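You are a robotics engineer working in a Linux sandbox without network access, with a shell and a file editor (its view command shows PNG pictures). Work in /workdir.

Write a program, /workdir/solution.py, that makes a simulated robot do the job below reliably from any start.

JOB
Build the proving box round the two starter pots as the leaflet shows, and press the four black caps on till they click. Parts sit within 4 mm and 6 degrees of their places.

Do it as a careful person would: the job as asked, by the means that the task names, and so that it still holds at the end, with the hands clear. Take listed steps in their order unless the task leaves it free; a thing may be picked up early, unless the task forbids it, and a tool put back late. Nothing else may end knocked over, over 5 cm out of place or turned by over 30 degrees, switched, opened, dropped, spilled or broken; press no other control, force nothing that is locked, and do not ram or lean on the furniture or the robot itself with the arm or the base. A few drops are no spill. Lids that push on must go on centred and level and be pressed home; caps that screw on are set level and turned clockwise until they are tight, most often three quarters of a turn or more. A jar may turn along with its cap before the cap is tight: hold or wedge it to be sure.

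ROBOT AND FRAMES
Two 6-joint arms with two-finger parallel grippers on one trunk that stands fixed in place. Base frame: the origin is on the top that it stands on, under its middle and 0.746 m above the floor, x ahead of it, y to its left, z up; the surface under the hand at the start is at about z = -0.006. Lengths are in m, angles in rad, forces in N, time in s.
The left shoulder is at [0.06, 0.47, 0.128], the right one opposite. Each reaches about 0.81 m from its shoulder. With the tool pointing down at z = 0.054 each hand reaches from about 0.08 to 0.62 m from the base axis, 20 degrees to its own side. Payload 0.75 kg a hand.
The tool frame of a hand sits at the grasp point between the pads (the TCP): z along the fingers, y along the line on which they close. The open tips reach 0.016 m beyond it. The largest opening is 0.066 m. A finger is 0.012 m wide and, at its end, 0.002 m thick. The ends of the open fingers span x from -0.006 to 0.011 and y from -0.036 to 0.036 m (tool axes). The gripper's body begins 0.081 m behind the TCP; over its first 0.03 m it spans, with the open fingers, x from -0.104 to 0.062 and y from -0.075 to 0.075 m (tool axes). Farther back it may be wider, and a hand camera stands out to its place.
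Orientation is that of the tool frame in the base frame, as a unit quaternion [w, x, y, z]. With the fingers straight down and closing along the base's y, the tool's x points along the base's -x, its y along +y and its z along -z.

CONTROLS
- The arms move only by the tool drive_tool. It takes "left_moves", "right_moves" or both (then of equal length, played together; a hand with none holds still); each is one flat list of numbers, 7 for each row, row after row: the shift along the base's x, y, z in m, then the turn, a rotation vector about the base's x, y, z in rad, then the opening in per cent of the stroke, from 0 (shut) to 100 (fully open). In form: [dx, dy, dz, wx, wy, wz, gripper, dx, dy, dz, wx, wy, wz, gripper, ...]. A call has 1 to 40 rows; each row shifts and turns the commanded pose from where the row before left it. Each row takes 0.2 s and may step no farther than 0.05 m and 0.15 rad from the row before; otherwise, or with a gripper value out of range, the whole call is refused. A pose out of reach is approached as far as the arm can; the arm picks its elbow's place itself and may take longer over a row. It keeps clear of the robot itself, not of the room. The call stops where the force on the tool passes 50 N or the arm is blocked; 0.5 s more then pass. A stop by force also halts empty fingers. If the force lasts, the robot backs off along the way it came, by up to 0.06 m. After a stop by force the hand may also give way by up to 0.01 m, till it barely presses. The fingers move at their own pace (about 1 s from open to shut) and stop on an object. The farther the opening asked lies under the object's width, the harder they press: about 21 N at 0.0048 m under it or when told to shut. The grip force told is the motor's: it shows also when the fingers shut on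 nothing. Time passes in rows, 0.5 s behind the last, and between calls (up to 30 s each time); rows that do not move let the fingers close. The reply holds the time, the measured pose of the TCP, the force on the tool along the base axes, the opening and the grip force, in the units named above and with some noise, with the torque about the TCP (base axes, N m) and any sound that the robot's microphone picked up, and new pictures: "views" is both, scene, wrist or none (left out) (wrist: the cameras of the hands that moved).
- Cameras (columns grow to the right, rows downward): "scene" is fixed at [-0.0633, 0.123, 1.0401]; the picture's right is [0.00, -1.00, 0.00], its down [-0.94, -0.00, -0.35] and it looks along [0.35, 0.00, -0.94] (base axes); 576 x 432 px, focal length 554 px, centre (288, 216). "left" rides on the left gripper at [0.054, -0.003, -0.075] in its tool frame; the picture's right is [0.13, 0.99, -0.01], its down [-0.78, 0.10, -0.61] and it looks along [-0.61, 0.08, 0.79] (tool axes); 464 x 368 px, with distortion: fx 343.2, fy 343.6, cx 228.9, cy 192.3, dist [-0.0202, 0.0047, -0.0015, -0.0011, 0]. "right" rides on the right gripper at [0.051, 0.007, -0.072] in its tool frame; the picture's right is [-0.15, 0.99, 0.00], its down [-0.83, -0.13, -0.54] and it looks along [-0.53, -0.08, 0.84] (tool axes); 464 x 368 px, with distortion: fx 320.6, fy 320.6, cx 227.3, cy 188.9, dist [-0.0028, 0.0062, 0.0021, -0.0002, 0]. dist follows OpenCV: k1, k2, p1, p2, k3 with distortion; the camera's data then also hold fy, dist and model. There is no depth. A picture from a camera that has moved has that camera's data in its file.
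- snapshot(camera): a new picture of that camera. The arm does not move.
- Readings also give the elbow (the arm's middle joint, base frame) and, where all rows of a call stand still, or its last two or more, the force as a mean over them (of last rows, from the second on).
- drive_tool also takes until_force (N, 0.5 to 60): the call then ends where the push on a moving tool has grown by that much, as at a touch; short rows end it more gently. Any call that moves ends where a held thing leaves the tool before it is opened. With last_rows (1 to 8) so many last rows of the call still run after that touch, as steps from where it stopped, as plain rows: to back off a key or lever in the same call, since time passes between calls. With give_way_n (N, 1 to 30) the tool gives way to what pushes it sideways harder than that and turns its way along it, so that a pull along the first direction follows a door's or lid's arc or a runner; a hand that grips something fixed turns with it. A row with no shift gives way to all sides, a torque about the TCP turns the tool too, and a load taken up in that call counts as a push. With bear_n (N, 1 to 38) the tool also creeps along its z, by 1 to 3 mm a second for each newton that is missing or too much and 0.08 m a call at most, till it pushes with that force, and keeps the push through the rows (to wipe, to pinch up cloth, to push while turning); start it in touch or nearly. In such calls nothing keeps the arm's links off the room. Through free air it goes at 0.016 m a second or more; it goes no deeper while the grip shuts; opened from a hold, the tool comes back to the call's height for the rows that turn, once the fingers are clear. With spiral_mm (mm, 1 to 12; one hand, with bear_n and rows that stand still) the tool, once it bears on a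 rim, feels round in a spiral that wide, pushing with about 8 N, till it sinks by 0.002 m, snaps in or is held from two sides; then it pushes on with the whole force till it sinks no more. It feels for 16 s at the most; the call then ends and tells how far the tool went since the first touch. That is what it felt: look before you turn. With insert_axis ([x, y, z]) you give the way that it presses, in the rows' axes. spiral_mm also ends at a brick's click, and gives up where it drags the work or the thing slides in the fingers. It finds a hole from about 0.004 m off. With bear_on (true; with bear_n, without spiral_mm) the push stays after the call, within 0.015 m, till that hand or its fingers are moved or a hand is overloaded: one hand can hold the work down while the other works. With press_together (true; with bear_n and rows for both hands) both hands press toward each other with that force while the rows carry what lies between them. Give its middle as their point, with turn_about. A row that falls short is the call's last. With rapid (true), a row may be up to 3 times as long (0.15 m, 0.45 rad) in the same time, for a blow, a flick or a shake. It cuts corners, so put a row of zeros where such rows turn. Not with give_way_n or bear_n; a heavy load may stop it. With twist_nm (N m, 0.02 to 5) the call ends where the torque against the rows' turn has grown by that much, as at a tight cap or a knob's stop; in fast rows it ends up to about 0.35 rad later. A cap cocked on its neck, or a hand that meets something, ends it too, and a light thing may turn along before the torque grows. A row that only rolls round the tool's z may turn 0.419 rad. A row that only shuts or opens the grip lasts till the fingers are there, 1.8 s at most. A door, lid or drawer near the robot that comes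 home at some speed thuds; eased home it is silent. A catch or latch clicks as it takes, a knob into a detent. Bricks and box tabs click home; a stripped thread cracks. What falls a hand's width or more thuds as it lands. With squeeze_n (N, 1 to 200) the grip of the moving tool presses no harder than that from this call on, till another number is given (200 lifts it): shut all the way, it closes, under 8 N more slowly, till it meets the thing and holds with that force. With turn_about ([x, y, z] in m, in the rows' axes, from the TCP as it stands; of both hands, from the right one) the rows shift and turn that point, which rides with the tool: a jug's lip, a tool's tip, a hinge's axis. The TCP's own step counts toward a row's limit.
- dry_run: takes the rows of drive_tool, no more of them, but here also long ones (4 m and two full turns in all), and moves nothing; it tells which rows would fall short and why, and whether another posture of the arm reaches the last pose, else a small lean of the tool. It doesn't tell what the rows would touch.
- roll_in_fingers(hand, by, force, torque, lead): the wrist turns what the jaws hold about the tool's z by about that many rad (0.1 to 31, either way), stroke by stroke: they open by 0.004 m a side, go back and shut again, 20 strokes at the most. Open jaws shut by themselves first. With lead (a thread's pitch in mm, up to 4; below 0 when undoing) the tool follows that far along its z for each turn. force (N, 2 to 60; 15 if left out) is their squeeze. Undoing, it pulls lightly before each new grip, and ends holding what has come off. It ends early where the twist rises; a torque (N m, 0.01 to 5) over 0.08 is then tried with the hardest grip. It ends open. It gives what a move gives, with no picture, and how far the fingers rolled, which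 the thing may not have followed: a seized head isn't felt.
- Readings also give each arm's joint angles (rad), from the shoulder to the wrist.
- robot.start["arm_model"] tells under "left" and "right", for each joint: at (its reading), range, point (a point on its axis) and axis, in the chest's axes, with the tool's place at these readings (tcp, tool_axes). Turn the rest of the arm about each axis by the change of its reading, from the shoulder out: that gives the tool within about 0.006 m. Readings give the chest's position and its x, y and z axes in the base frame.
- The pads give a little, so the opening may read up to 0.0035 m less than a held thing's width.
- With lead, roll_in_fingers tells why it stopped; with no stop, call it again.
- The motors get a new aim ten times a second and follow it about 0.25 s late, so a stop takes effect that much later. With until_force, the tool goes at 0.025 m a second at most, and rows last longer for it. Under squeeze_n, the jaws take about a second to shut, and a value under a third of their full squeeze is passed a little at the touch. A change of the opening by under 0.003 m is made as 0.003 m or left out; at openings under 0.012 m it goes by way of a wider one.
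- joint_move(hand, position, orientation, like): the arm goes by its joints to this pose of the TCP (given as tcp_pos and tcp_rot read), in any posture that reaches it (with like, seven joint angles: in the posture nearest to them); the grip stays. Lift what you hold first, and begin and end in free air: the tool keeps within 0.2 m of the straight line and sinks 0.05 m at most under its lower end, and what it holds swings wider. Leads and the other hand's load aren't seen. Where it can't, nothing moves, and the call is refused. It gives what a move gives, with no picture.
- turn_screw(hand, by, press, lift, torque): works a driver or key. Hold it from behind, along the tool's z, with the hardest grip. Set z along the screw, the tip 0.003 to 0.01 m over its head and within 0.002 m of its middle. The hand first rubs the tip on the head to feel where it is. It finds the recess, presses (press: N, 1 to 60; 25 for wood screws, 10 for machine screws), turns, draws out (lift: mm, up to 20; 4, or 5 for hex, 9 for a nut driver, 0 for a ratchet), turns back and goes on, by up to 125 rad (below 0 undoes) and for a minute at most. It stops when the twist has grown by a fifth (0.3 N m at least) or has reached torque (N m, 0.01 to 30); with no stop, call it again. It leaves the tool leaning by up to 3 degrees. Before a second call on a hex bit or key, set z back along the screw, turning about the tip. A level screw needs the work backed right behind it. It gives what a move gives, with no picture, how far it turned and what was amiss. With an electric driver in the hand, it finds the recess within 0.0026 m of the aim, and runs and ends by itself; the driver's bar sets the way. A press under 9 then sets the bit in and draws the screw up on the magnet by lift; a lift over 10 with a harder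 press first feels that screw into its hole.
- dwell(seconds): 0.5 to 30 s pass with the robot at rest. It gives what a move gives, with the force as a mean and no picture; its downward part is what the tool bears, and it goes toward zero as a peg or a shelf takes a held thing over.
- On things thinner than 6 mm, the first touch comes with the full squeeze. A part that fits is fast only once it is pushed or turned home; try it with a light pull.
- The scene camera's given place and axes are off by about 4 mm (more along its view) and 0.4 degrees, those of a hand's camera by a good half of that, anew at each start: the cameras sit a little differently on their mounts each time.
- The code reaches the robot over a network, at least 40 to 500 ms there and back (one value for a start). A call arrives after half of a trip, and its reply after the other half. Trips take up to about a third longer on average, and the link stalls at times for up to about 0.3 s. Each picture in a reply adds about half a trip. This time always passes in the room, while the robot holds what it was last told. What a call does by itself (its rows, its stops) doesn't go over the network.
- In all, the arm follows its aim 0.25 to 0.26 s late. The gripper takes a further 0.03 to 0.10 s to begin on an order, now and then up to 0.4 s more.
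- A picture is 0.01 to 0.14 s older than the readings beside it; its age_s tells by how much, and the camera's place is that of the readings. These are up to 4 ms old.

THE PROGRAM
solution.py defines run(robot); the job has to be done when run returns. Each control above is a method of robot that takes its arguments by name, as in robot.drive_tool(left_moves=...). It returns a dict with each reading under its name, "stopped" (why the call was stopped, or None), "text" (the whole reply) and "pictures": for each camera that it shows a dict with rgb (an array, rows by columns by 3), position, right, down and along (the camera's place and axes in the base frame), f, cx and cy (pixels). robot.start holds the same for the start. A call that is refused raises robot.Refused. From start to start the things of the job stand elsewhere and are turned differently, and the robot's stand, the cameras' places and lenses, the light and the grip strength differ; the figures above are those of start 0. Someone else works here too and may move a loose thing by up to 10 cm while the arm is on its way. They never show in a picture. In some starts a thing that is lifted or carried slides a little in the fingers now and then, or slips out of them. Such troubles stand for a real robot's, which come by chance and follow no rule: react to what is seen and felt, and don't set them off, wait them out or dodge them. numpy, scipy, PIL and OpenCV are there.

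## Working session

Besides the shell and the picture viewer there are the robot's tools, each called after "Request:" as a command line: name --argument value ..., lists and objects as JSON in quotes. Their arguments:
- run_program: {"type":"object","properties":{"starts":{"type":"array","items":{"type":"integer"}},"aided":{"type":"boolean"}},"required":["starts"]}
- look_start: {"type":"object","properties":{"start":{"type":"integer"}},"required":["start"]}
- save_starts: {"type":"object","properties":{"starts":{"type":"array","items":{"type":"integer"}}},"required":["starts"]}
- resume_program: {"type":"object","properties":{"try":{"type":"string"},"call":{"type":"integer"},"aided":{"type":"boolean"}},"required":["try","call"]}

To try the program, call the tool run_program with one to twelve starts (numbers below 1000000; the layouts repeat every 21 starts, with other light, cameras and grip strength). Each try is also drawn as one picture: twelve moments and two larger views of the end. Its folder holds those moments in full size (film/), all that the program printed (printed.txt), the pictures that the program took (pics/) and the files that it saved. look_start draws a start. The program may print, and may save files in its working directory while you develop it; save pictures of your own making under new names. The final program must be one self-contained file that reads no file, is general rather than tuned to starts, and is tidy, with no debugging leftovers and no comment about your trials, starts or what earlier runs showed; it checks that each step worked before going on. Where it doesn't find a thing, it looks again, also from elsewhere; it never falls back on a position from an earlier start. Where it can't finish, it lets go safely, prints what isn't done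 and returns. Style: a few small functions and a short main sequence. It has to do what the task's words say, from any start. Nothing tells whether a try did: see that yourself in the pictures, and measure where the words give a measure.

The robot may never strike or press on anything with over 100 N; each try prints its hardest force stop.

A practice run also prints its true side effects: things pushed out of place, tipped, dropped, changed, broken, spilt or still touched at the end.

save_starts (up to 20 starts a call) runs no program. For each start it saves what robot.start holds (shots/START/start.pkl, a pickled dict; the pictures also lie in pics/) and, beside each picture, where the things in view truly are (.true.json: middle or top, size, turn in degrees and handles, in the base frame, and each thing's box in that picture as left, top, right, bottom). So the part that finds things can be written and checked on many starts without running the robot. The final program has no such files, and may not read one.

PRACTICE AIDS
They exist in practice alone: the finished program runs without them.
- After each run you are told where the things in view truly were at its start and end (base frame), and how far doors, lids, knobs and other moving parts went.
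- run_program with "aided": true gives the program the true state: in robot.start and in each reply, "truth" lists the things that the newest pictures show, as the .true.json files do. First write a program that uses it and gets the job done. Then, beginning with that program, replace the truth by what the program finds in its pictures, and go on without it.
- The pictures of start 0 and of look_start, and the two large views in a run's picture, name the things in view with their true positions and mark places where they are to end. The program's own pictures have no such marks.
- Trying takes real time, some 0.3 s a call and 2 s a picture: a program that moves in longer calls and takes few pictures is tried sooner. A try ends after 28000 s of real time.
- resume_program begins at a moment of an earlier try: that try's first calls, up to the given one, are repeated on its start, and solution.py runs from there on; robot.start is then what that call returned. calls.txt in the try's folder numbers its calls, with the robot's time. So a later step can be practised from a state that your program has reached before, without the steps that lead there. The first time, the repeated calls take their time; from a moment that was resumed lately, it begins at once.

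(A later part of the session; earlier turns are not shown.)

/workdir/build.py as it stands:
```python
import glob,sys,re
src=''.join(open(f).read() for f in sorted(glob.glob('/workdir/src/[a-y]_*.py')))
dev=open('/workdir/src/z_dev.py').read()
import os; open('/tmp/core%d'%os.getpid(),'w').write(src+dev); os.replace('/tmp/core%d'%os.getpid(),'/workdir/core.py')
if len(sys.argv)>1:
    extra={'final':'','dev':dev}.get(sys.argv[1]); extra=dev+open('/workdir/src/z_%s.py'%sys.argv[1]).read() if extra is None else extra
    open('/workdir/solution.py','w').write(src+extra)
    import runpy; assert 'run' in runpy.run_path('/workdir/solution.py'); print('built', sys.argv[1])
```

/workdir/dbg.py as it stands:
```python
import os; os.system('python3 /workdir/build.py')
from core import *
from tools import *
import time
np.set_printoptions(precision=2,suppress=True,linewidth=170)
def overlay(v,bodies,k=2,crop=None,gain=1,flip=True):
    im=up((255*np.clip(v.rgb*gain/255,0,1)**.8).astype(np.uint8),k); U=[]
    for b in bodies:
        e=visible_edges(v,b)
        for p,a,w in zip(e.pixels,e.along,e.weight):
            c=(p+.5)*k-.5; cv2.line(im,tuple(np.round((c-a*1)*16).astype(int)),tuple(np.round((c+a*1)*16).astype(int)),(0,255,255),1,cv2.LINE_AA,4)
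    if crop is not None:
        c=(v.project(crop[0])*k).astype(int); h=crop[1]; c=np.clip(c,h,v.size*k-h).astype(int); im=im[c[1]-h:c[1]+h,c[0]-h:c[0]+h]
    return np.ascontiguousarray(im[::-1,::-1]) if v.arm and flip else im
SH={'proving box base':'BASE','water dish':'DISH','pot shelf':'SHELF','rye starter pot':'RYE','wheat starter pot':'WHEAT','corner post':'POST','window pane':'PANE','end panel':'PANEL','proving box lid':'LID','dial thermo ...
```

```bash
cd /workdir && cat src/h_parts.py src/i_moves.py src/m_job.py
```

```text
# ---------------------------------------------------------------- the parts and their seats

def grips(point, width, turns, lean):
    """Ways to pinch a part at a point (mm): turned about its z, then leaning about the line of closing."""
    return [SimpleNamespace(point=np.array(point) * MM, width=width * MM,
                            axes=rot(EZ * angle * DEG) @ rot(EY * slant * DEG) @ DOWN)
            for angle in turns for slant in np.arange(-lean, lean + 1, 7.5)]


# How many turns about its z leave a part the same, how deep it goes into its seat and
# how exactly it must be held over it (mm), and its grips.
HANDLING = {
    BASE: (2, 0, 1, []),
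    LEAFLET: (1, 0, 1, []),
    TUBE: (24, 0, 1, []),
    DISH: (2, 4, (0.7, 0.5), grips((0, 0, 15), 52, [0], 60)),
    SHELF: (2, 4, 0.7, grips((0, 0, 39), 10, [90], 60) + grips((0, 0, 39), 44, [0], 60)),
    RYE: (1, 4, 1, grips((0, 0, 55), 52, range(0, 360, 15), 45)),
    WHEAT: (1, 4, 1, grips((0, 0, 55), 52, range(0, 360, 15), 45)),
    POST: (1, TENON, 0.6, grips((0, 0, 98), 20, range(0, 360, 90), 75)),
    PANEL: (2, POST_TOP - TENON, (0.9, 0.5), grips((0, 0, 87), 4, [0], 60)),
    PANE: (2, POST_TOP - TENON, (0.9, 0.5), grips((0, 0, 87), 4, [0], 60)),
    LID: (1, PIN_TOP - POST_TOP, 1, grips((0, -16, 22), 12, [0, 180], 60)),
    CAP: (24, PIN_TOP - POST_TOP - LID_TOP, 0.9, grips((0, 0, 11.5), 20, [0], 60)),
    THERMOMETER: (24, 42, 0.9, grips((0, 0, 51), 32, [0], 60) + grips((0, 0, 48), 32, [0], 150)),
}
RACKED = (POST, PANEL, PANE)


class Part(Body):
    """A part of the kit."""

    def __init__(self, world, shape):
        super().__init__(world, [Link(world)], shape, sized=shape is not LEAFLET)
        count, _, leeway, self.grips = HANDLING[shape]
        self.seat = self.origin = None
        self.alike = [turn(EZ * 2 * np.pi * k / count) for k in range(count)]
        sole = shape.corners[shape.corners[:, 2] < shape.low[2] + 0.1 * MM].max(0)
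        self.feet = np.array([(-1, -1, 0), (1, -1, 0), (1, 1, 0), (-1, 1, 0)]) * sole
        along, across = np.broadcast_to(leeway, 2)
        self.tolerances = np.array([along, across, 2.5, 25, 25, 50 if count > 2 else along / max(norm(sole), 0.02)]) * MM

    def hold(self, grip):
        """The pose of the tool in the part's frame."""
        return frame(grip.point * self.scale, grip.axes) @ frame(-PINCH)

    def relabel(self, twist):
        """Takes another frame on the part for its own."""
        link = self.chain[-1]
        link.value = link.value @ twist
        link.derive(adjoint(inverse(twist)) @ link.rows())


class Seat:
    """A place on the base (mm, degrees). It follows its guides: points on the parts in other seats."""

    def __init__(self, base, name, shape, place, angle=0, guides=()):
        self.ground, self.name, self.shape, self.guides, self.part = base, name, shape, guides, None
        self.place, self.axes = np.array(place) * MM, rot(EZ * angle * DEG)
        self.depth, self.fast = HANDLING[shape][1] * MM, False

    @property
    def entry(self):
        return self.depth * self.ground.scale

    @property
    def landmarks(self):
        """The base, and the parts on it that tell best where this seat is."""
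        guides, bodies = [seat.part for seat, _ in self.guides], self.ground.world.bodies
        others = [body for body in bodies if body.seat and (body.shape in (POST, LID) or body in guides)]
        return [self.ground, *others] if self.ground.shape else []

    @property
    def nominal(self):
        return self.ground.pose @ frame(self.place * self.ground.scale, self.axes)

    @property
    def pose(self):
        if not self.guides:
            return self.nominal
        meant = apply(self.ground.pose, [np.array(point) * MM * self.ground.scale for _, point in self.guides])
        found = np.array([apply(seat.part.pose @ inverse(seat.nominal), point)
                          for (seat, _), point in zip(self.guides, meant)])
        middle, levers = meant.mean(0), meant - meant.mean(0)
        twist = np.cross(levers, found - meant)[:, 2].sum() / ((levers ** 2).sum() + 1e-6)
        shift = (found - meant).mean(0) * (1, 1, 0)
        return frame(middle + shift, rot(EZ * twist)) @ frame(-middle) @ self.nominal

    def heights(self, part):
        """How far each of the part's feet is above its place."""
        return (apply(part.pose, part.feet) - apply(self.nominal, part.feet))[:, 2]

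    def is_under(self, part):
        """Whether the part is in this seat or straight above it."""
        errors = min((difference(part.pose @ alike, self.nominal) for alike in part.alike), key=lambda step: norm(step[3:]))
        return norm(errors[:2]) < 3.3 * MM and norm(errors[3:5 if len(part.alike) > 2 else 6]) < 5 * DEG

    def holds(self, part):
        return self.is_under(part) and self.heights(part).max() < 3.4 * MM


def spot(part, pose):
    """A place on the table, as a seat."""
    seat = Seat(part.world.table, "table", part.shape, (pose[:3, 3] - part.world.table.pose[:3, 3]) / MM)
    seat.axes, seat.depth = pose[:3, :3], 15 * MM if part.shape in RACKED else 0
    return seat


def leaflet(base):
    """The seats, in the order in which they are filled."""
    floor, eaves = BOARD + 1.1, BOARD + POST_TOP - TENON
    dish, shelf = Seat(base, "water dish", DISH, (0, 0, floor)), Seat(base, "pot shelf", SHELF, (0, 0, floor))
    pots = [Seat(base, name, shape, (x, 0, floor + SHELF_TOP + 1), 0, [(shelf, (x, 0, floor + SHELF_TOP))])
            for name, shape, x in (("rye pot", RYE, -RING), ("wheat pot", WHEAT, RING))]
    posts = [Seat(base, f"post {k + 1}", POST, (*corner, BOARD - TENON), 90 * k) for k, corner in enumerate(CORNERS)]
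    tops = [(post, (*corner, eaves)) for post, corner in zip(posts, CORNERS)]
    panels = [Seat(base, f"{name} end panel", PANEL, (side, 0, BOARD), 90,
                   [(post, (x, 0.85 * y, z)) for post, (x, y, z) in tops if x == side])
              for name, side in (("left", -85), ("right", 85))]
    panes = [Seat(base, f"{name} pane", PANE, (0, side, BOARD), 0,
                  [(post, (0.91 * x, y, z)) for post, (x, y, z) in tops if y == side])
             for name, side in (("back", 50), ("front", -50))]
    lid = Seat(base, "lid", LID, (0, 0, eaves), 0, tops)
    caps = [Seat(base, f"cap {k + 1}", CAP, (*corner, eaves + LID_TOP), 0, [(posts[k], (*corner, eaves + 15))])
            for k, corner in enumerate(CORNERS)]
    thermometer = Seat(base, "thermometer", THERMOMETER, (*VENT, eaves + LID_TOP - 42), 0, [(lid, (*VENT, eaves))])
    return [dish, shelf, *pots, *posts, *panels, *panes, lid, *caps, thermometer]


# ---------------------------------------------------------------- choosing arms and grips

STANDOFF, LIFT, HOVER, SPARE, RELEASE = 0.05, 0.035, 0.015, 0.016, 0.007
IMPOSSIBLE = 10


def best_posture(room, poses, opening, lift):
    """Of some poses of the tool, the handiest one: its cost and its number."""
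    arm, choices = room.arm, []
    for number, pose in enumerate(poses):
        angles = arm.solve(pose) if pose[2, 2] < -0.25 else None
        if angles is not None:
            postures = [angles, arm.solve(backed(pose, STANDOFF)), arm.solve(raised(pose, lift))]
            if all(item is not None and abs(item - angles).max() < 1 for item in postures):
                elbow, wrist = np.min(postures, axis=0)[[2, 4]]
                cost = 1 + pose[2, 2] + max(1.1 - elbow, 0) ** 2 + max(0.7 - wrist, 0) + 0.1 * angles[3] ** 2
                choices.append((cost + 0.01 * angles[5] ** 2, number, postures))
    best = (np.inf, 0)
    for cost, number, postures in sorted(choices):
        if cost < best[0]:
            crowding = max(room.crowding(angles, opening) for angles in postures[:2])
            if crowding < 0.8:
                best = min(best, (cost + 2 * crowding ** 2, number))
    return best


def best_release(room, part, hold, seat, width, budget=np.inf):
    """The cost of bringing a part so held into a seat, which way round, and how early it is let go.

    A part that slides deep into its seat may be let go a little early, to keep the hand off the box.
    """
    best, goal = (np.inf, 0, 0), seat.pose
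    for early in np.arange(0, min(seat.entry - 0.025, 0.03), 0.007) if seat.entry > 0.03 else [0]:
        if 30 * early < min(budget, best[0]):
            poses = [raised(goal, early) @ alike @ hold for alike in part.alike]
            cost, number = best_posture(room, poses, width + RELEASE, seat.entry + HOVER - early)
            best = min(best, (cost + 30 * early, number, early))
    return best


def plan_move(part, start, seat):
    """The arm and the grip that best bring the part from start into a seat; its cost is IMPOSSIBLE if none does."""
    best, goal = SimpleNamespace(cost=IMPOSSIBLE, part=part, seat=seat), seat.pose
    for room in [Room(arm, part) for arm in part.world.arms]:
        for grip in sorted(part.grips, key=lambda item: item.axes[2, 2]):
            holds, width = [alike @ part.hold(grip) for alike in part.alike], grip.width * part.scale
            if 2 + sum(min((pose @ hold)[2, 2] for hold in holds) for pose in (start, goal)) < best.cost:
                cost, number = best_posture(room, [start @ hold for hold in holds], min(width + SPARE, STROKE), LIFT)
                if cost < best.cost:
                    cost += best_release(room, part, holds[0], seat, width, best.cost - cost)[0]
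                if cost < best.cost:
                    best = SimpleNamespace(cost=cost, part=part, seat=seat, arm=room.arm, width=width, hold=holds[number])
    return best


def stopovers(part):
    """Poses in which the part can be set down where it or another part has stood."""
    world = part.world
    places = [(body.origin, body.shape) for body in world.bodies if body.seat and body.origin is not None]
    poses = [pose for pose, shape in places if shape is part.shape]
    lying = Rotation.align_vectors([EZ], [LAID.get(part.shape, [EZ])[0]])[0].as_matrix()
    for (pose, shape), angle in itertools.product([(part.pose, part.shape), *places], range(0, 360, 30)):
        if shape not in RACKED and part.shape not in RACKED:
            axes, there = rot(EZ * angle * DEG) @ lying, apply(pose, shape.corners * world.scale)
            own = part.shape.corners @ axes.T * world.scale
            poses.append(frame((*(there.mean(0) - own.mean(0))[:2], there[:, 2].min() - own[:, 2].min()), axes))
    others = cKDTree(np.vstack([body.cloud() for body in world.bodies if body is not part]))
    return [pose for pose in poses if others.query(apply(pose, part.shape.cloud[::3] * world.scale))[0].min() > 0.015]


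def next_move(seats, parts):
    """Shares out the parts among the seats and gives the easiest move, if need be by way of the table."""
    plans = [[plan_move(part, part.pose, seat) for part in parts] for seat in seats]
    costs = np.array([[plan.cost for plan in row] for row in plans])
    row, column = min(zip(*linear_sum_assignment(costs ** 2)), key=lambda pair: costs[pair])
    best, part, least = plans[row][column], parts[column], IMPOSSIBLE
    for pose in stopovers(part) if best.cost == IMPOSSIBLE else ():
        onward = plan_move(part, pose, seats[row]).cost if least > 2 else IMPOSSIBLE
        if onward < least and (plan := plan_move(part, part.pose, spot(part, pose))).cost + onward < least:
            best, least = plan, plan.cost + onward
    if best.cost == IMPOSSIBLE:
        raise part.world.lose(part, "no grip brings it to its seat")
    return best


# ---------------------------------------------------------------- the job

def persist(tries, step, *arguments):
    """Repeats a step, whatever trouble it meets, till it tells that it is done."""
    reason = "it does not sit as it should"
    for _ in range(tries):
        try:
            if step(*arguments):
                return
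        except Trouble as trouble:
            reason = str(trouble)
    raise Trouble(reason)


def unfinished(seats):
    """Notes which parts of a step are seen to sit well, and gives the seats and the parts that are left."""
    loose = [body for body in seats[0].ground.world.bodies if body.shape is seats[0].shape and not body.seat]
    for seat, part in itertools.product(seats, loose):
        if not seat.part and seat.holds(part):
            part.attach(seat.ground)
            part.relabel(min(part.alike, key=lambda alike: norm(difference(part.pose @ alike, seat.nominal))))
            seat.part, part.seat = part, seat
    return [seat for seat in seats if not seat.part], [part for part in loose if not part.seat]


def fill(seats):
    """Seats one more part of a step of the leaflet, and tells whether the step is done."""
    base, (empty, loose) = seats[0].ground, unfinished(seats)
    if len(loose) < len(empty) or base not in base.world.bodies:
        look_again(base, seats[0].shape, len(empty) - len(loose))
        empty, loose = unfinished(seats)
    if empty and not loose:
        raise Trouble("it is not to be seen")
    if empty:
        plan = next_move(empty, loose)
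        part, seat = plan.part, plan.seat
        move(plan)
        if seat in seats and seat.is_under(part) and not seat.holds(part) and seat.heights(part).max() < seat.entry:
            push_home(part, seat, 9)
    return not unfinished(seats)[0]


def press_caps(seats):
    """Presses on each cap that has not clicked yet, and tells whether all have. A cap that comes off again pops."""
    world = seats[0].ground.world
    if world.clicks < sum(seat.fast for seat in seats):
        for seat in seats:
            seat.fast = False
    for seat in RANDOM.permutation(seats):
        if not seat.fast and (clicks := world.clicks) < len(seats):
            push_home(seat.part, seat, 42)
            seat.fast = world.clicks > clicks
    for seat in seats:
        seat.fast |= world.clicks >= len(seats)
    return world.clicks >= len(seats)


def withdraw(arm):
    if arm.held:
        set_down(arm)
    park(arm)
    return True


def build(base, seats):
    """Takes stock, then follows the leaflet step by step."""
    for arm in base.world.arms:
        fit([arm.view], arm.view.fingers)
    persist(4, take_stock, base)
    for shape, step in itertools.groupby(seats, lambda seat: seat.shape):
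        step, base.world.clicks = list(step), 0
        persist(len(step) + 7, fill, step)
        if shape is CAP:
            persist(6, press_caps, step)


def run(robot):
    world = World()
    arms, base = [Arm(robot, world, name) for name in ("left", "right")], Part(world, BASE)
    seats = leaflet(base)
    try:
        build(base, seats)
        print("The box is built and its four caps are pressed on.")
    except (Trouble, robot.Refused) as trouble:
        undone = [seat.name for seat in seats if not seat.part or seat.shape is CAP and not seat.fast]
        print(f"Not done: {', '.join(undone)}. The first of these failed because {trouble}.")
    for arm in arms + arms[:1]:
        with contextlib.suppress(Trouble, robot.Refused):
            persist(2, withdraw, arm)
```

```bash
cd /workdir && cat src/j_handle.py src/l_survey.py src/z_dev.py; cat sm.sh sl.sh
```

```text
# ---------------------------------------------------------------- keeping track

def track(views, body, shift, twist, about=None, factors=(1,), riders=()):
    """Fits a body that may have moved a little since it was last seen, or, if that fits clearly better, more."""
    world, needed = body.world, 0.3 if body.shape is PANE else 0.45
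    best = before = world.remember()
    for factor in factors:
        if needed + 0.003 * factor < 0.82:
            body.loosen(factor * np.array(shift), factor * np.array(twist), about)
            result = fit(views, [body, *riders], needed + 0.003 * factor)
            if result.good:
                best, needed = world.remember(), result.support + 0.025 + 2.5 / result.amount
            world.recall(before)
    world.recall(best)
    return best is not before


def track_seat(views, seat):
    if seat.landmarks:
        base, *riders = seat.landmarks
        for rider in riders:
            rider.loosen((0.08, 0.08, 0.02), (0.04, 0.04, 0.3 if rider.shape is POST else 0.04))
        found = track(views, base, (0.1, 0.1, 0), (0, 0, 0.05), None, (1, 15, 50), riders)
        if not found and not riders and clearest(views, base, 1, 80):
            raise base.world.lose(base, "the base is not where it was")


def track_held(views, arm, factors=(1, 4, 12)):
    return track(views, arm.held, (0.4, 0.05, 0.4), (0.1, 0.7, 0.1), arm.hand.pose @ frame(PINCH), factors)


def still_there(views, part):
    found = track(views, part, 0.3, 0.3, frame(part.middle), (1, 8))
    return found and (part.shape is PANE or colour_match(views, part) > 0.15)


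def observe(arm, seat):
    """Looks at the held part and its seat with both hands' cameras."""
    views = [arm.look(), arm.other.look()]
    track_seat(views, seat)
    return track_held(views, arm)


def observe_anew(arm, seat):
    """Looks at the held part and its seat from another side."""
    views = [arm.other.look()] if watch(arm.other, arm.held, seat) else [arm.look()]
    track_seat(views, seat)
    return track_held(views, arm, (0.2, 4, 12))


# ---------------------------------------------------------------- handling parts

ROUGHLY, CLOSELY = np.array([[3, 3, 8, 60, 60, 60], [1.6, 1.6, 3, 50, 50, 50]]) * MM


def approach(plan):
    """Brings the open hand near its grip and makes sure that the part is still there."""
    arm, part = plan.arm, plan.part
    park(arm.other)
    arm.opening = STROKE
    travel(arm, arm.solve(backed(part.pose @ plan.hold, STANDOFF)))
    views = [arm.look()]
    if not still_there(views, part):
        views = views_of(arm, part.middle, (0.2, 0.32), 3)
        if not (views and still_there(views, part)):
            raise part.world.lose(part, "it is not where it was")
        travel(arm, arm.solve(backed(part.pose @ plan.hold, STANDOFF)))
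    if part.shape is POST and face_grooves(views, part):
        raise Trouble("its grooves face another way")


def pick(plan):
    arm, part = plan.arm, plan.part
    approach(plan)
    goal, part.origin = part.pose @ plan.hold, part.pose
    arm.opening = min(plan.width + SPARE, STROKE)
    for pose, tolerances in ((backed(goal, 0.03), ROUGHLY), (goal, CLOSELY)):
        arm.glide(pose)
        arm.settle_at(pose, PINCH, tolerances)
    miss = (apply(inverse(arm.hand.pose) @ goal, PINCH) - PINCH) * (1, 0, 1)
    arm.open_to(0)
    if not max(plan.width - 5 * MM, MM) < arm.gap < plan.width + 3 * MM:
        arm.open_to(plan.width + SPARE)
        arm.glide(backed(goal, STANDOFF))
        raise part.world.lose(part, "the fingers missed it")
    part.put(arm.hand.pose @ frame(miss) @ inverse(plan.hold), arm.hand)
    part.loosen((1, 0.4, 1), (1.5, 2, 1.5), arm.hand.pose @ frame(PINCH))
    part.loosen((3 * part.shape.thin, 0, 0), 0, part.pose)
    arm.held = part


def lift_clear(arm):
    """Lifts the held part straight up till it is clear of its neighbours."""
    part, things = arm.held, Room(arm).things
    heights = np.arange(LIFT if part.pose[2, 3] < 0.1 else HOVER, 0.125, 0.01)
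    arm.glide(raised(arm.hand.pose, next((height for height in heights if things.query(
        part.cloud() + (height - 8 * MM) * EZ, distance_upper_bound=5 * MM)[0].min() == np.inf), heights[0])))
    track_held([arm.look()], arm)


def carry_to(arm, seat, height):
    """The pose of the tool that puts the held part so high over its seat."""
    return raised(seat.pose, height) @ inverse(arm.held.pose) @ arm.hand.pose


def bring_over(arm, seat):
    """Carries the held part over its seat, and gives the height at which it has to be let go."""
    part = arm.held
    cost, number, early = best_release(Room(arm, part), part, inverse(part.pose) @ arm.hand.pose, seat, arm.gap)
    if cost == np.inf:
        raise Trouble("it sits badly in the fingers")
    part.relabel(inverse(part.alike[number]))
    park(arm.other)
    travel(arm, arm.solve(carry_to(arm, seat, seat.entry + HOVER)))
    down = carry_to(arm, seat, early)
    arm.intent = [angles for angles in (arm.solve(down), arm.solve(backed(down, STANDOFF))) if angles is not None]
    watch(arm.other, part, seat)
    observe(arm, seat)
    return early


def line_up(arm, seat, failures):
    """Holds the part just above the mouth of its seat and looks till both are known well enough."""
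    part = arm.held
    arm.glide(carry_to(arm, seat, seat.entry + 5 * MM))
    seen = observe(arm, seat)
    for looks in range(3):
        if not seen or looks < min(failures, 1) or looks < 2 and doubt(part, seat) > 0.65 * part.tolerances[0]:
            seen = observe_anew(arm, seat) or seen
    if not seen:
        raise Trouble("it is not to be seen in the hand")


def enter(arm, seat, failures):
    """Dips the held part into the mouth of its seat, and tells whether all its feet went in."""
    part = arm.held
    line_up(arm, seat, failures)
    aside = frame((*RANDOM.standard_normal(2) * 0.3 * MM * min(max(failures - 1, 0), 3), 0))
    foot = (inverse(arm.hand.pose) @ part.pose)[:3, 3]
    arm.settle_at(aside @ carry_to(arm, seat, seat.entry), foot, part.tolerances, 4.5 * MM, 20, heading(seat.pose))
    arm.dip(seat.heights(part).mean() - max(seat.entry - 11 * MM, -4 * MM), foot)
    if seat.entry < 5 * MM:
        return seat.heights(part).mean() < 2 * MM or norm(difference(part.pose, seat.pose)[:2]) < MM
    observe(arm, seat)
    return seat.heights(part).max() < seat.entry - 4 * MM and norm(difference(part.pose, seat.pose)[:2]) < 3 * MM


def lower(arm, seat, goal):
    """Slides the part down its seat in short stages; where it sticks, the hand eases off and lines it up anew."""
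    part, jams = arm.held, 0
    while jams < 4:
        before = seat.heights(part).mean()
        stage = max(before - 14 * MM, goal)
        arm.glide(carry_to(arm, seat, stage), 8 * MM, free=False)
        height = seat.heights(part).mean()
        if stage == goal and height < max(goal, 0) + 3 * MM:
            return
        if height > (before + stage) / 2:
            jams += 1
            arm.glide(carry_to(arm, seat, height + 2 * MM), free=False)
            observe(arm, seat)
    if height > max(goal + 6 * MM, 0.4 * seat.entry):
        raise Trouble("it jams in its seat")


def release(arm, ground):
    part, arm.held, arm.intent = arm.held, None, []
    part.attach(ground)
    arm.send([arm.aim_for(arm.posture.readings)])
    arm.open_to(arm.gap + RELEASE + 2 * MM)
    arm.glide(backed(arm.hand.pose, STANDOFF))


def inspect(arm, part, seat):
    """Finds out where a part has come to rest in its seat. A sheet that slid down its grooves is still in them."""
    fall, thin, seen = max(seat.heights(part).mean(), 0), part.shape.thin, False
    part.put(raised(seat.pose, fall / 5), seat.ground)
    part.loosen((0.6, 0.6, 1 + 0.4 * fall / MM), 0.3 if thin else (0.7, 0.7, 1.5))
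    for looks in range(3):
        views = [arm.other.look()] if looks and watch(arm.other, part, seat) else [arm.look(), arm.other.look()]
        track_seat(views, seat)
        seen = track(views, part, 1, 1, factors=(0,) if thin and seat.guides else (0, 3)) or seen
        if seen and doubt(part, seat) < 0.8 * MM and (looks or seat.holds(part)):
            break
    if not seen and not thin:
        raise part.world.lose(part, "it is not where it was let go")


def place(arm, seat):
    """Puts the held part into a seat and lets go."""
    lift_clear(arm)
    early = bring_over(arm, seat)
    if not any(enter(arm, seat, failures) for failures in range(8)):
        raise Trouble("it does not go in")
    lower(arm, seat, early or -2 * MM)
    release(arm, seat.ground)


def move(plan):
    """Picks a part up and seats it. If that fails twice, the part is put back."""
    arm, part, clicks = plan.arm, plan.part, plan.part.world.clicks
    pick(plan)
    for seat in [plan.seat] * 2 + [spot(part, part.origin)] * 2:
        try:
            place(arm, seat)
            seat.fast = part.world.clicks > clicks
            return inspect(arm, part, seat)
        except Trouble:
            if not arm.held:
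                raise
    set_down(arm)
    raise part.world.lose(part, "it could not be seated")


def set_down(arm):
    """Lowers the held part till something bears it, and lets go."""
    with contextlib.suppress(Trouble):
        height = np.inf
        while arm.hand.pose[2, 3] < height - 4 * MM:
            height = arm.hand.pose[2, 3]
            arm.glide(raised(arm.hand.pose, -12 * MM), free=False)
    if arm.held:
        release(arm, arm.world.table)


def push_home(part, seat, hardest):
    """Bears on top of a part with the shut fingertips, harder and harder till it clicks."""
    corners = part.shape.corners
    top = apply(part.pose, corners[corners[:, 2] > part.shape.high[2] - 0.1 * MM].mean(0) * part.scale)
    poses = [frame(top, grip.axes) @ frame(-TIP) for grip in grips((0, 0, 0), 0, range(0, 360, 30), 45)]
    choices = [(*best_posture(Room(arm, part), poses, 0, HOVER), arm) for arm in part.world.arms]
    cost, number, arm = min(choices, key=lambda choice: choice[0])
    if cost == np.inf:
        raise Trouble("its top is out of reach")
    hold = inverse(part.pose) @ poses[number]
    park(arm.other)
    arm.opening = 0
    travel(arm, arm.solve(raised(poses[number], HOVER)))
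    arm.intent = [arm.solve(backed(poses[number], STANDOFF))]
    watch(arm.other, part, seat)
    views = [arm.look(), arm.other.look()]
    track_seat(views, seat)
    track(views, part, 0.3, 0.3)
    arm.glide(raised(part.pose @ hold, 5 * MM))
    arm.settle_at(part.pose @ hold, TIP, CLOSELY, 5 * MM)
    arm.dip(apply(arm.hand.pose, TIP)[2] - top[2] + 2 * MM, TIP)
    arm.bear(hardest)
    arm.glide(backed(poses[number], STANDOFF))
    inspect(arm, part, seat)


# ---------------------------------------------------------------- taking stock

KIT = ((LEAFLET, 1), (LID, 1), (SHELF, 1), (RYE, 1), (WHEAT, 1), (DISH, 1), (PANEL, 2), (POST, 4), (PANE, 2), (CAP, 4),
       (THERMOMETER, 1), (TUBE, 1))


def tour_stops(arm):
    for waist, near, far, way in ((-0.05, 0.17, 0.3, 1), (-0.65, 0.22, 0.38, -1), (-1.3, 0.28, 0.38, 1)):
        outward = frame(arm.shoulder * (1, 1, 0), rot(EZ * np.sign(arm.shoulder[1]) * waist))
        for reach, roll in ((far, -2.2), (far, -0.4), (near, 0.4), (far, 2.2)):
            axes = rot(EZ * (way * roll + RANDOM.uniform(-0.2, 0.2))) @ rot(EY * 0.1) @ DOWN
            if (angles := arm.solve(outward @ frame((reach, 0, ALOFT), axes))) is not None:
                yield angles


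def tour(arm):
    """Views of the arm's half of the table, from high up and from several sides."""
    park(arm.other)
    park(arm)
    arm.opening, views = STROKE, []
    with contextlib.suppress(Trouble):
        for stop in tour_stops(arm):
            arm.follow(joint_path(arm, [arm.posture.angles, stop]))
            views.append(arm.look(lasting=True))
    return views


def views_of(arm, focus, distances, count):
    """Some views of a place, from wherever the arm can get."""
    park(arm.other)
    return [arm.look(lasting=True) for _ in range(count) if reach_any(arm, viewpoints(arm, focus, distances, (5, 50)))]


def find_base(studies, base):
    """Finds the base, its front toward the robot; its edges also tell the arms' errors."""
    views, world = [study.view for study in studies], base.world
    guesses = [(*guess, study.view) for study in studies for guess in likely_poses([study], base, (EZ,))[:1]]
    for _, pose, view in sorted(guesses, key=lambda guess: -guess[0])[:5]:
        base.put(frame((*pose[:2, 3], world.table.pose[2, 3]), rot(EZ * (heading(pose) % np.pi - np.pi))), world.table)
        base.loosen((25, 25, 0), (0, 0, 4))
        if fit([view], [base], 0.6).good:
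            for other in clearest([item for item in views if item is not view], base, len(views), 40):
                fit([other], [base], 0.6)
            return world.bodies.append(base)
    raise Trouble("the base is not to be seen")


def survey(base):
    """Looks all over the table and at the base."""
    world = base.world
    views = [view for arm in world.arms for view in tour(arm)]
    if base not in world.bodies:
        find_base(studied(views), base)
    for arm in world.arms[::-1]:
        for view in views_of(arm, base.middle, (0.42, 0.55), 3):
            fit([view], [base], 0.6)
            fit([view], view.fingers)
            views.append(view)
    return studied(views)


def map_room(studies, base):
    """Frees the room near the kit through which bare table, mats or known parts are seen."""
    kit, votes = [body for body in base.world.bodies if body.shape is not LEAFLET], np.full(CELLS.shape[:3], 0.7)
    for study in studies:
        study.hide([], 0)
        numbers, shown = study.look_up(CELLS)
        votes += shown * np.where(study.view.covered(kit, 15).ravel(), -0.6, np.where(study.bare, -1.3, 1))[numbers]
    evidence = np.cumsum(np.clip(votes, -3, 2) * np.exp(-CELLS[..., 2] / 0.06), 2)
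    heights = np.uint8((evidence.argmax(2) + 1) * (evidence.max(2) > 0))
    heights = cv2.dilate(cv2.medianBlur(heights, 3), np.ones((3, 3), np.uint8))
    apart = cKDTree(np.vstack([body.cloud()[::5, :2] for body in kit])).query(CELLS[:, :, :1, :2])[0]
    free = (np.arange(CELLS.shape[2]) >= heights[..., None]) & (apart < 0.2) | (apart < 0.04)
    base.world.room = room_round(free & (apply(inverse(base.pose), CELLS)[..., 1] < 0.33))


def take_stock(base):
    studies = survey(base)
    for shape, count in KIT:
        find(studies, shape, count)
    map_room(studies, base)
    return True


def look_again(base, shape, count):
    """Looks for missing parts: round the place where one was lost, else all over the table."""
    world = base.world
    focus, world.lost, studies = world.lost, None, []
    if focus is not None and base in world.bodies:
        nearest = min(world.arms, key=lambda arm: norm(arm.shoulder - focus))
        studies = studied(views_of(nearest, focus, (0.33, 0.48), 5))
    studies = studies or survey(base)
    if count and not find(studies, shape, count):
        find(studies, shape, count, fallen=True)


import pickle, time, sys, traceback
SHAPES = {k: v for k, v in list(globals().items()) if isinstance(v, Shape)}
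SHAPES.update({'F%d' % k: v for k, v in FINGERS.items()}); SHAPES.update({'L%d' % k: v for k, v in LIMBS.items()})
NAME = {id(v): k for k, v in SHAPES.items()}
DEV = SimpleNamespace(calls=0, fits=0, log=None, time=0, dump=True, imgs=0, res=[], last={}, world=None, seats=None)
np.set_printoptions(precision=1, suppress=True, linewidth=200)
def fmt(a): return '[' + ' '.join('%.1f' % x for x in a) + ']' if isinstance(a, np.ndarray) else '%.2f' % a if isinstance(a, float) else str(a)
def log(*a):
    if DEV.log: print('[%d %.0fs cpu%.0f]' % (DEV.calls, DEV.time, time.process_time()), *map(fmt, a), file=DEV.log, flush=True)
class Spy:
    def __init__(s, robot):
        s.robot, s.start, s.Refused = robot, robot.start, robot.Refused
        DEV.log = open('dev.txt', 'w'); s.f = open('calls.pkl', 'wb'); pickle.dump(('start', {}, robot.start), s.f); os.makedirs('fits', exist_ok=True)
    def __getattr__(s, name):
        def call(**kw):
            r = getattr(s.robot, name)(**kw); DEV.calls += 1; DEV.time = r.get('time', 0); DEV.last = r
            pickle.dump((name, kw, dict(r, pictures={})), s.f); s.f.flush()
            for l in r['text'].split('\n'):
                if l and not l.startswith(('left', 'right', 'chest', 'time', 'truth')) and (not r.get('pictures') or 'heard' in l): log('TEXT', l[:200])
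            return r
        return call
class Dump(pickle.Pickler):
    def persistent_id(s, o):
        if isinstance(o, Shape): return ('shape', NAME[id(o)])
        if isinstance(o, Spy): return ('none',)
        if isinstance(o, type) and o.__name__ in globals() and o.__module__ == Shape.__module__: return ('class', o.__name__)
        if isinstance(o, list):
            for k, v in HANDLING.items():
                if o is v[3]: return ('grips', NAME[id(k)])
        if isinstance(o, np.ndarray) and o.size > 20000:
            w = DEV.world
            if o is w.covariance:
                live = [w.size] + [x for a in w.arms for x in (a.errors, a.slack, a.mount)] + [x for b in w.bodies + s.extra for x in b.chain if hasattr(x, 'slot')]
                i = np.unique(np.concatenate([np.arange(len(o))[x.slot] for x in live]))
                return ('cov', len(o), i.tolist(), o[np.ix_(i, i)].tobytes())
            if o is w.room: return ('room',)
            if o.dtype == np.uint8 and o.ndim == 3:
                n = hash(o[::9, ::9].tobytes()); f = 'fits/i%d.png' % n
                if not os.path.exists(f): cv2.imwrite(f, o, (cv2.IMWRITE_PNG_COMPRESSION, 0))
                return ('img', n)
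            return ('none',)
def dump(name, obj, extra=()):
    if DEV.log and DEV.dump: d = Dump(open('fits/%s.pkl' % name, 'wb')); d.extra = list(extra); d.dump(obj)
def wrap(owner, name, before=None, after=None):
    f = getattr(owner, name) if owner else globals()[name]
    def g(*a, **k):
        x = before(*a, **k) if before else None
        r = f(*a, **k)
        if after: after(r, x, *a, **k)
        return r
    g.raw = f; setattr(owner, name, g) if owner else globals().__setitem__(name, g)
def nm(b): return NAME[id(b.shape)]
def rel(part, seat):
    d = difference(part.pose, seat.pose); R = seat.ground.pose[:3, :3]
    return fmt(d[:3] @ R / MM) + fmt(d[3:] @ R / DEG)
def force(arm): return 'F' + fmt(np.array(DEV.last.get(arm.name + '_ft_force', [0]))) + ' g%.1f' % (arm.gap / MM)
def _t0(views, body, *a, **k):
    DEV.fits += 1; DEV.res = []
    dump(DEV.fits, (views, body, a, k), [*views, body])
    return body.pose
def _t1(r, x, views, body, *a, **k):
    d = difference(body.pose, x)
    log('  fit#%d' % DEV.fits, nm(body) + ('*' if body.seat or body.shape is BASE else ''), ''.join(v.arm.name[0] for v in views), 'ok' if r else 'BAD', ' '.join('%d/%d/%.0f%s' % (100 * q.support, q.amount, q.surprise, '+' * int(q.good)) for q in DEV.res), d[:3] / MM, d[3:] / DEG)
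wrap(None, 'fit', None, lambda r, x, *a, **k: DEV.res.append(r))
wrap(None, 'track', _t0, _t1)
_e = lambda s, goal, point, *a: (apply(s.hand.pose, point) - apply(goal, point)) / MM
wrap(Arm, 'settle_at', lambda *a: (DEV.calls, _e(*a)), lambda r, x, *a: log('  settle', x[1], '->', _e(*a), DEV.calls - x[0]))
wrap(Arm, 'bear', None, lambda r, x, s, *f: log('  bear', *DEV.bear))
wrap(Arm, 'bear', lambda s, f: vars(DEV).update(bear=['lean%.0f' % (math.acos(-s.hand.pose[2, 2]) / DEG), (apply(s.hand.pose, TIP) - apply(DEV.part.pose, DEV.part.shape.high * EZ * DEV.part.scale)) / MM], tip=apply(s.hand.pose, TIP)))
wrap(Arm, 'send', None, lambda r, x, s, *a, **k: sys._getframe(2).f_code.co_name == 'bear' and DEV.bear.append('%.0f:%.1f' % (r[s.name + '_ft_force'][2], norm((apply(s.hand.pose, TIP) - DEV.tip)[:2]) / MM)))
wrap(Arm, 'dip', lambda s, *a: s.held and log('  hover', rel(s.held, DEV.seat)), lambda r, x, s, *a: s.held and log('  dipped', rel(s.held, DEV.seat), force(s)))
wrap(Arm, 'glide', None, lambda r, x, s, *a, free=True: s.held and not free and log('  slid', rel(s.held, DEV.seat), force(s)))
Trouble.__init__ = lambda s, *a: log('TROUBLE', *a, '@', '<'.join(f.name for f in traceback.extract_stack()[-2:-9:-1] if f.name != 'g'))
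wrap(None, 'move', lambda p: log('PLAN', p.seat.name, p.arm.name, p.cost, 'lean %.0f' % (math.acos(-p.hold[2, 2] * .99999) / DEG), p.part.pose[:3, 3] / MM))
wrap(None, 'fill', lambda seats: dump('fill%d' % DEV.calls, (DEV.seats, seats)))
wrap(None, 'pick', None, lambda r, x, p: log('  picked gap %.1f of %.1f' % (p.arm.gap / MM, p.width / MM)))
wrap(None, 'place', lambda arm, seat: setattr(DEV, 'seat', seat))
wrap(None, 'bring_over', None, lambda r, x, arm, seat: log('  over', seat.name, 'early %.0f' % (r / MM)))
wrap(None, 'watch', None, lambda r, x, arm, part, seat: log('  watch', r, (apply(inverse(seat.ground.pose), (arm.hand.pose @ arm.mount.value)[:3, 3]) / MM).round().astype(int).tolist(), 'doubt', doubt(part, seat) / MM))
wrap(None, 'line_up', None, lambda r, x, arm, seat, n: log('  lined doubt', doubt(arm.held, seat) / MM))
wrap(None, 'enter', None, lambda r, x, arm, seat, n: log('  entered' if r else '  MISSED', rel(arm.held, seat)))
wrap(None, 'inspect', None, lambda r, x, arm, part, seat: log('FINAL', seat.name, 'ok' if seat.holds(part) else 'OFF', rel(part, seat), 'doubt', doubt(part, seat) / MM))
wrap(None, 'push_home', lambda part, seat, f: (setattr(DEV, 'part', part), log('PUSH', seat.name)))
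wrap(None, 'colour_match', None, lambda r, x, v, p: sys._getframe(2).f_code.co_name == 'still_there' and log('  colour', r))
wrap(None, 'best_way', None, lambda r, x, *a: DEV.ways.append(int(100 * r.score)))
wrap(None, 'find', lambda *a, **k: setattr(DEV, 'ways', []), lambda r, x, s, shape, n, **k: log('FOUND' if len(r) == n else 'NOTFOUND', NAME[id(shape)], k or '', sorted(DEV.ways)[::-1], *[fmt(p.middle / MM) + 't%.0f' % (math.acos(p.pose[2, 2] * .99999) / DEG) for p in r]))
wrap(None, 'map_room', None, lambda r, x, s, b: (DEV.log and np.save('fits/room.npy', np.float32(b.world.room)), log('BASE', b.pose[:3, 3] / MM, heading(b.pose) / DEG, '%.3f' % b.scale)))
wrap(None, 'leaflet', None, lambda r, x, b: vars(DEV).update(world=b.world, seats=r))
def why(room, angles, gap, ignore=None, extra=0):
    a = room.arm; p, wd = arm_cloud(a, angles, gap); T = tool_pose(a.shoulder, angles)
    p = np.vstack([p, apply(T, room.load)]); wd = np.r_[wd, np.full(len(room.load), .005)] + extra
    d = np.array([room.things.query(p)[0] - .0015, room.other.query(p)[0] - .025, .7 * (p[:, 2] - room.floor) + .002]) / wd
    k, i = np.unravel_index(d.argmin(), d.shape)
    who = NAME.get(id(min([b for b in a.world.bodies if b not in (ignore, a.held)], key=lambda b: norm(b.cloud() - p[i], axis=1).min()).shape)) if k == 0 else ('', 'arm', 'floor')[k]
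    return '%.2f %s %s' % (1 - d.min(), who, (apply(inverse(T), p[i]) / MM).round().astype(int).tolist())
_run = run
def run(robot):
    try: _run(Spy(robot)); log('END', [s.name for s in DEV.seats if not s.part or s.shape is CAP and not s.fast]); dump('end', (DEV.seats, []))
    except Exception: log(traceback.format_exc()); print(traceback.format_exc()[-600:])
#!/bin/bash
# summary of a run: anything unusual
for d in runs/$1_start*; do echo "== $d $(tail -1 $d/dev.txt | cut -c1-100)"; ./sl.sh $(basename $d) | grep -E "TROUBLE|MISSED|OFF|NOTFOUND|Trace|Error|PLAN table|PUSH [^c]" | cut -c1-${3:-130} | head -${2:-12}; done
#!/bin/bash
# usage: sl.sh run [from-call] [to-call] : compact log
awk -v a=${2:-0} -v b=${3:-99999} '{n=substr($1,2)+0; if(n>=a&&n<=b)print}' runs/$1/dev.txt | sed -E 's/^\[([0-9]+) [0-9]+s cpu[0-9]+\] */\1 /; s/-?0\.0([] ])/0\1/g; s/([[ -])0\./\1./g; s/,//g'
```

```bash
cd /workdir && rm -rf runs/009* runs/010* runs/011* runs/014*/fits/i*.png; python3 build.py dev && python3 -c "import solution" && du -sh runs; cat t30.py; cat lf.py
```

```text
built dev
1009M	runs
from lf import *
S,step=lf('014_start7','fill66'); w=S[0].ground.world; p=[b for b in w.bodies if b.shape is DISH][0]; seat=S[0]
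print(heading(p.pose)/DEG,p.pose[:3,2],heading(seat.pose)/DEG)
for a in w.arms:
    room=Room(a,p)
    for g in p.grips:
        H=[x@p.hold(g) for x in p.alike]; wd=g.width*p.scale
        c=best_posture(room,[p.pose@h for h in H],.066,LIFT)[0]; r=best_release(room,p,H[0],seat,wd)[0]
        if a.name=='left' and r<9 or c<9: print(a.name,'%.0f'%(math.asin(g.axes[0,2])/DEG),'%.2f %.2f'%(c,r),*[joint_angles(a.shoulder,p.pose@h) for h in H if r<9])
from dbg import *
import core
class Load(pickle.Unpickler):
    def persistent_load(s,p):
        if p[0]=='shape': return SHAPES[p[1]]
        if p[0]=='grips': return HANDLING[SHAPES[p[1]]][3]
        if p[0]=='class': return getattr(core,p[1])
        if p[0]=='img': return cv2.imread(f'{s.d}/fits/i{p[1]}.png')
        if p[0]=='room': return np.load(f'{s.d}/fits/room.npy')
        if p[0]=='cov':
            c=np.zeros((p[1],p[1])); c[np.ix_(p[2],p[2])]=np.frombuffer(p[3]).reshape(len(p[2]),-1); return c
def lf(d,n):
    d=d if d[0]=='/' else '/workdir/runs/'+d; l=Load(open(f'{d}/fits/{n}.pkl','rb')); l.d=d; r=l.load()
    for v in r[0]: vars(v).pop('colours',0)
    return r
def show(d,ns,k=2,h=170,raw=False,dofit=True,cols=4,out='/tmp/o.png',at=None,gain=1.2,others=False):
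    ims=[]
    for n in ns:
        dd,n=n if isinstance(n,tuple) else (d,n)
        V,B,a,kw=lf(dd,n)
        if dofit: core.track(V,B,*a,**kw)
        for v in V:
            c=B.middle if at is None else apply(B.pose,np.array(at)*MM)
            im=overlay(v,[] if raw else [B]+[b for b in B.world.bodies if others and b.seat and b.shape in(POST,LID)],k,(c,h) if h else None,gain); cv2.putText(im,str(n),(3,14),0,.5,(255,255,0)); ims.append(im)
    save(grid(ims,cols),out)
def scene(d,ns,k=1.5,cols=3,shapes=None):
    ims=[]
    for n in ns:
        dd,n=n if isinstance(n,tuple) else (d,n)
        V,B,a,kw=lf(dd,n); core.track(V,B,*a,**kw)
        for v in V:
            im=overlay(v,[B]+[b for b in B.world.bodies if b is not B and b.shape in(shapes or (POST,LID,BASE))],2,None,1.2); im=cv2.resize(im,None,fx=k/2,fy=k/2,interpolation=cv2.INTER_AREA); cv2.putText(im,str(n),(3,14),0,.5,(255,255,0)); ims.append(im)
    save(grid(ims,cols),'/tmp/o.png')
```

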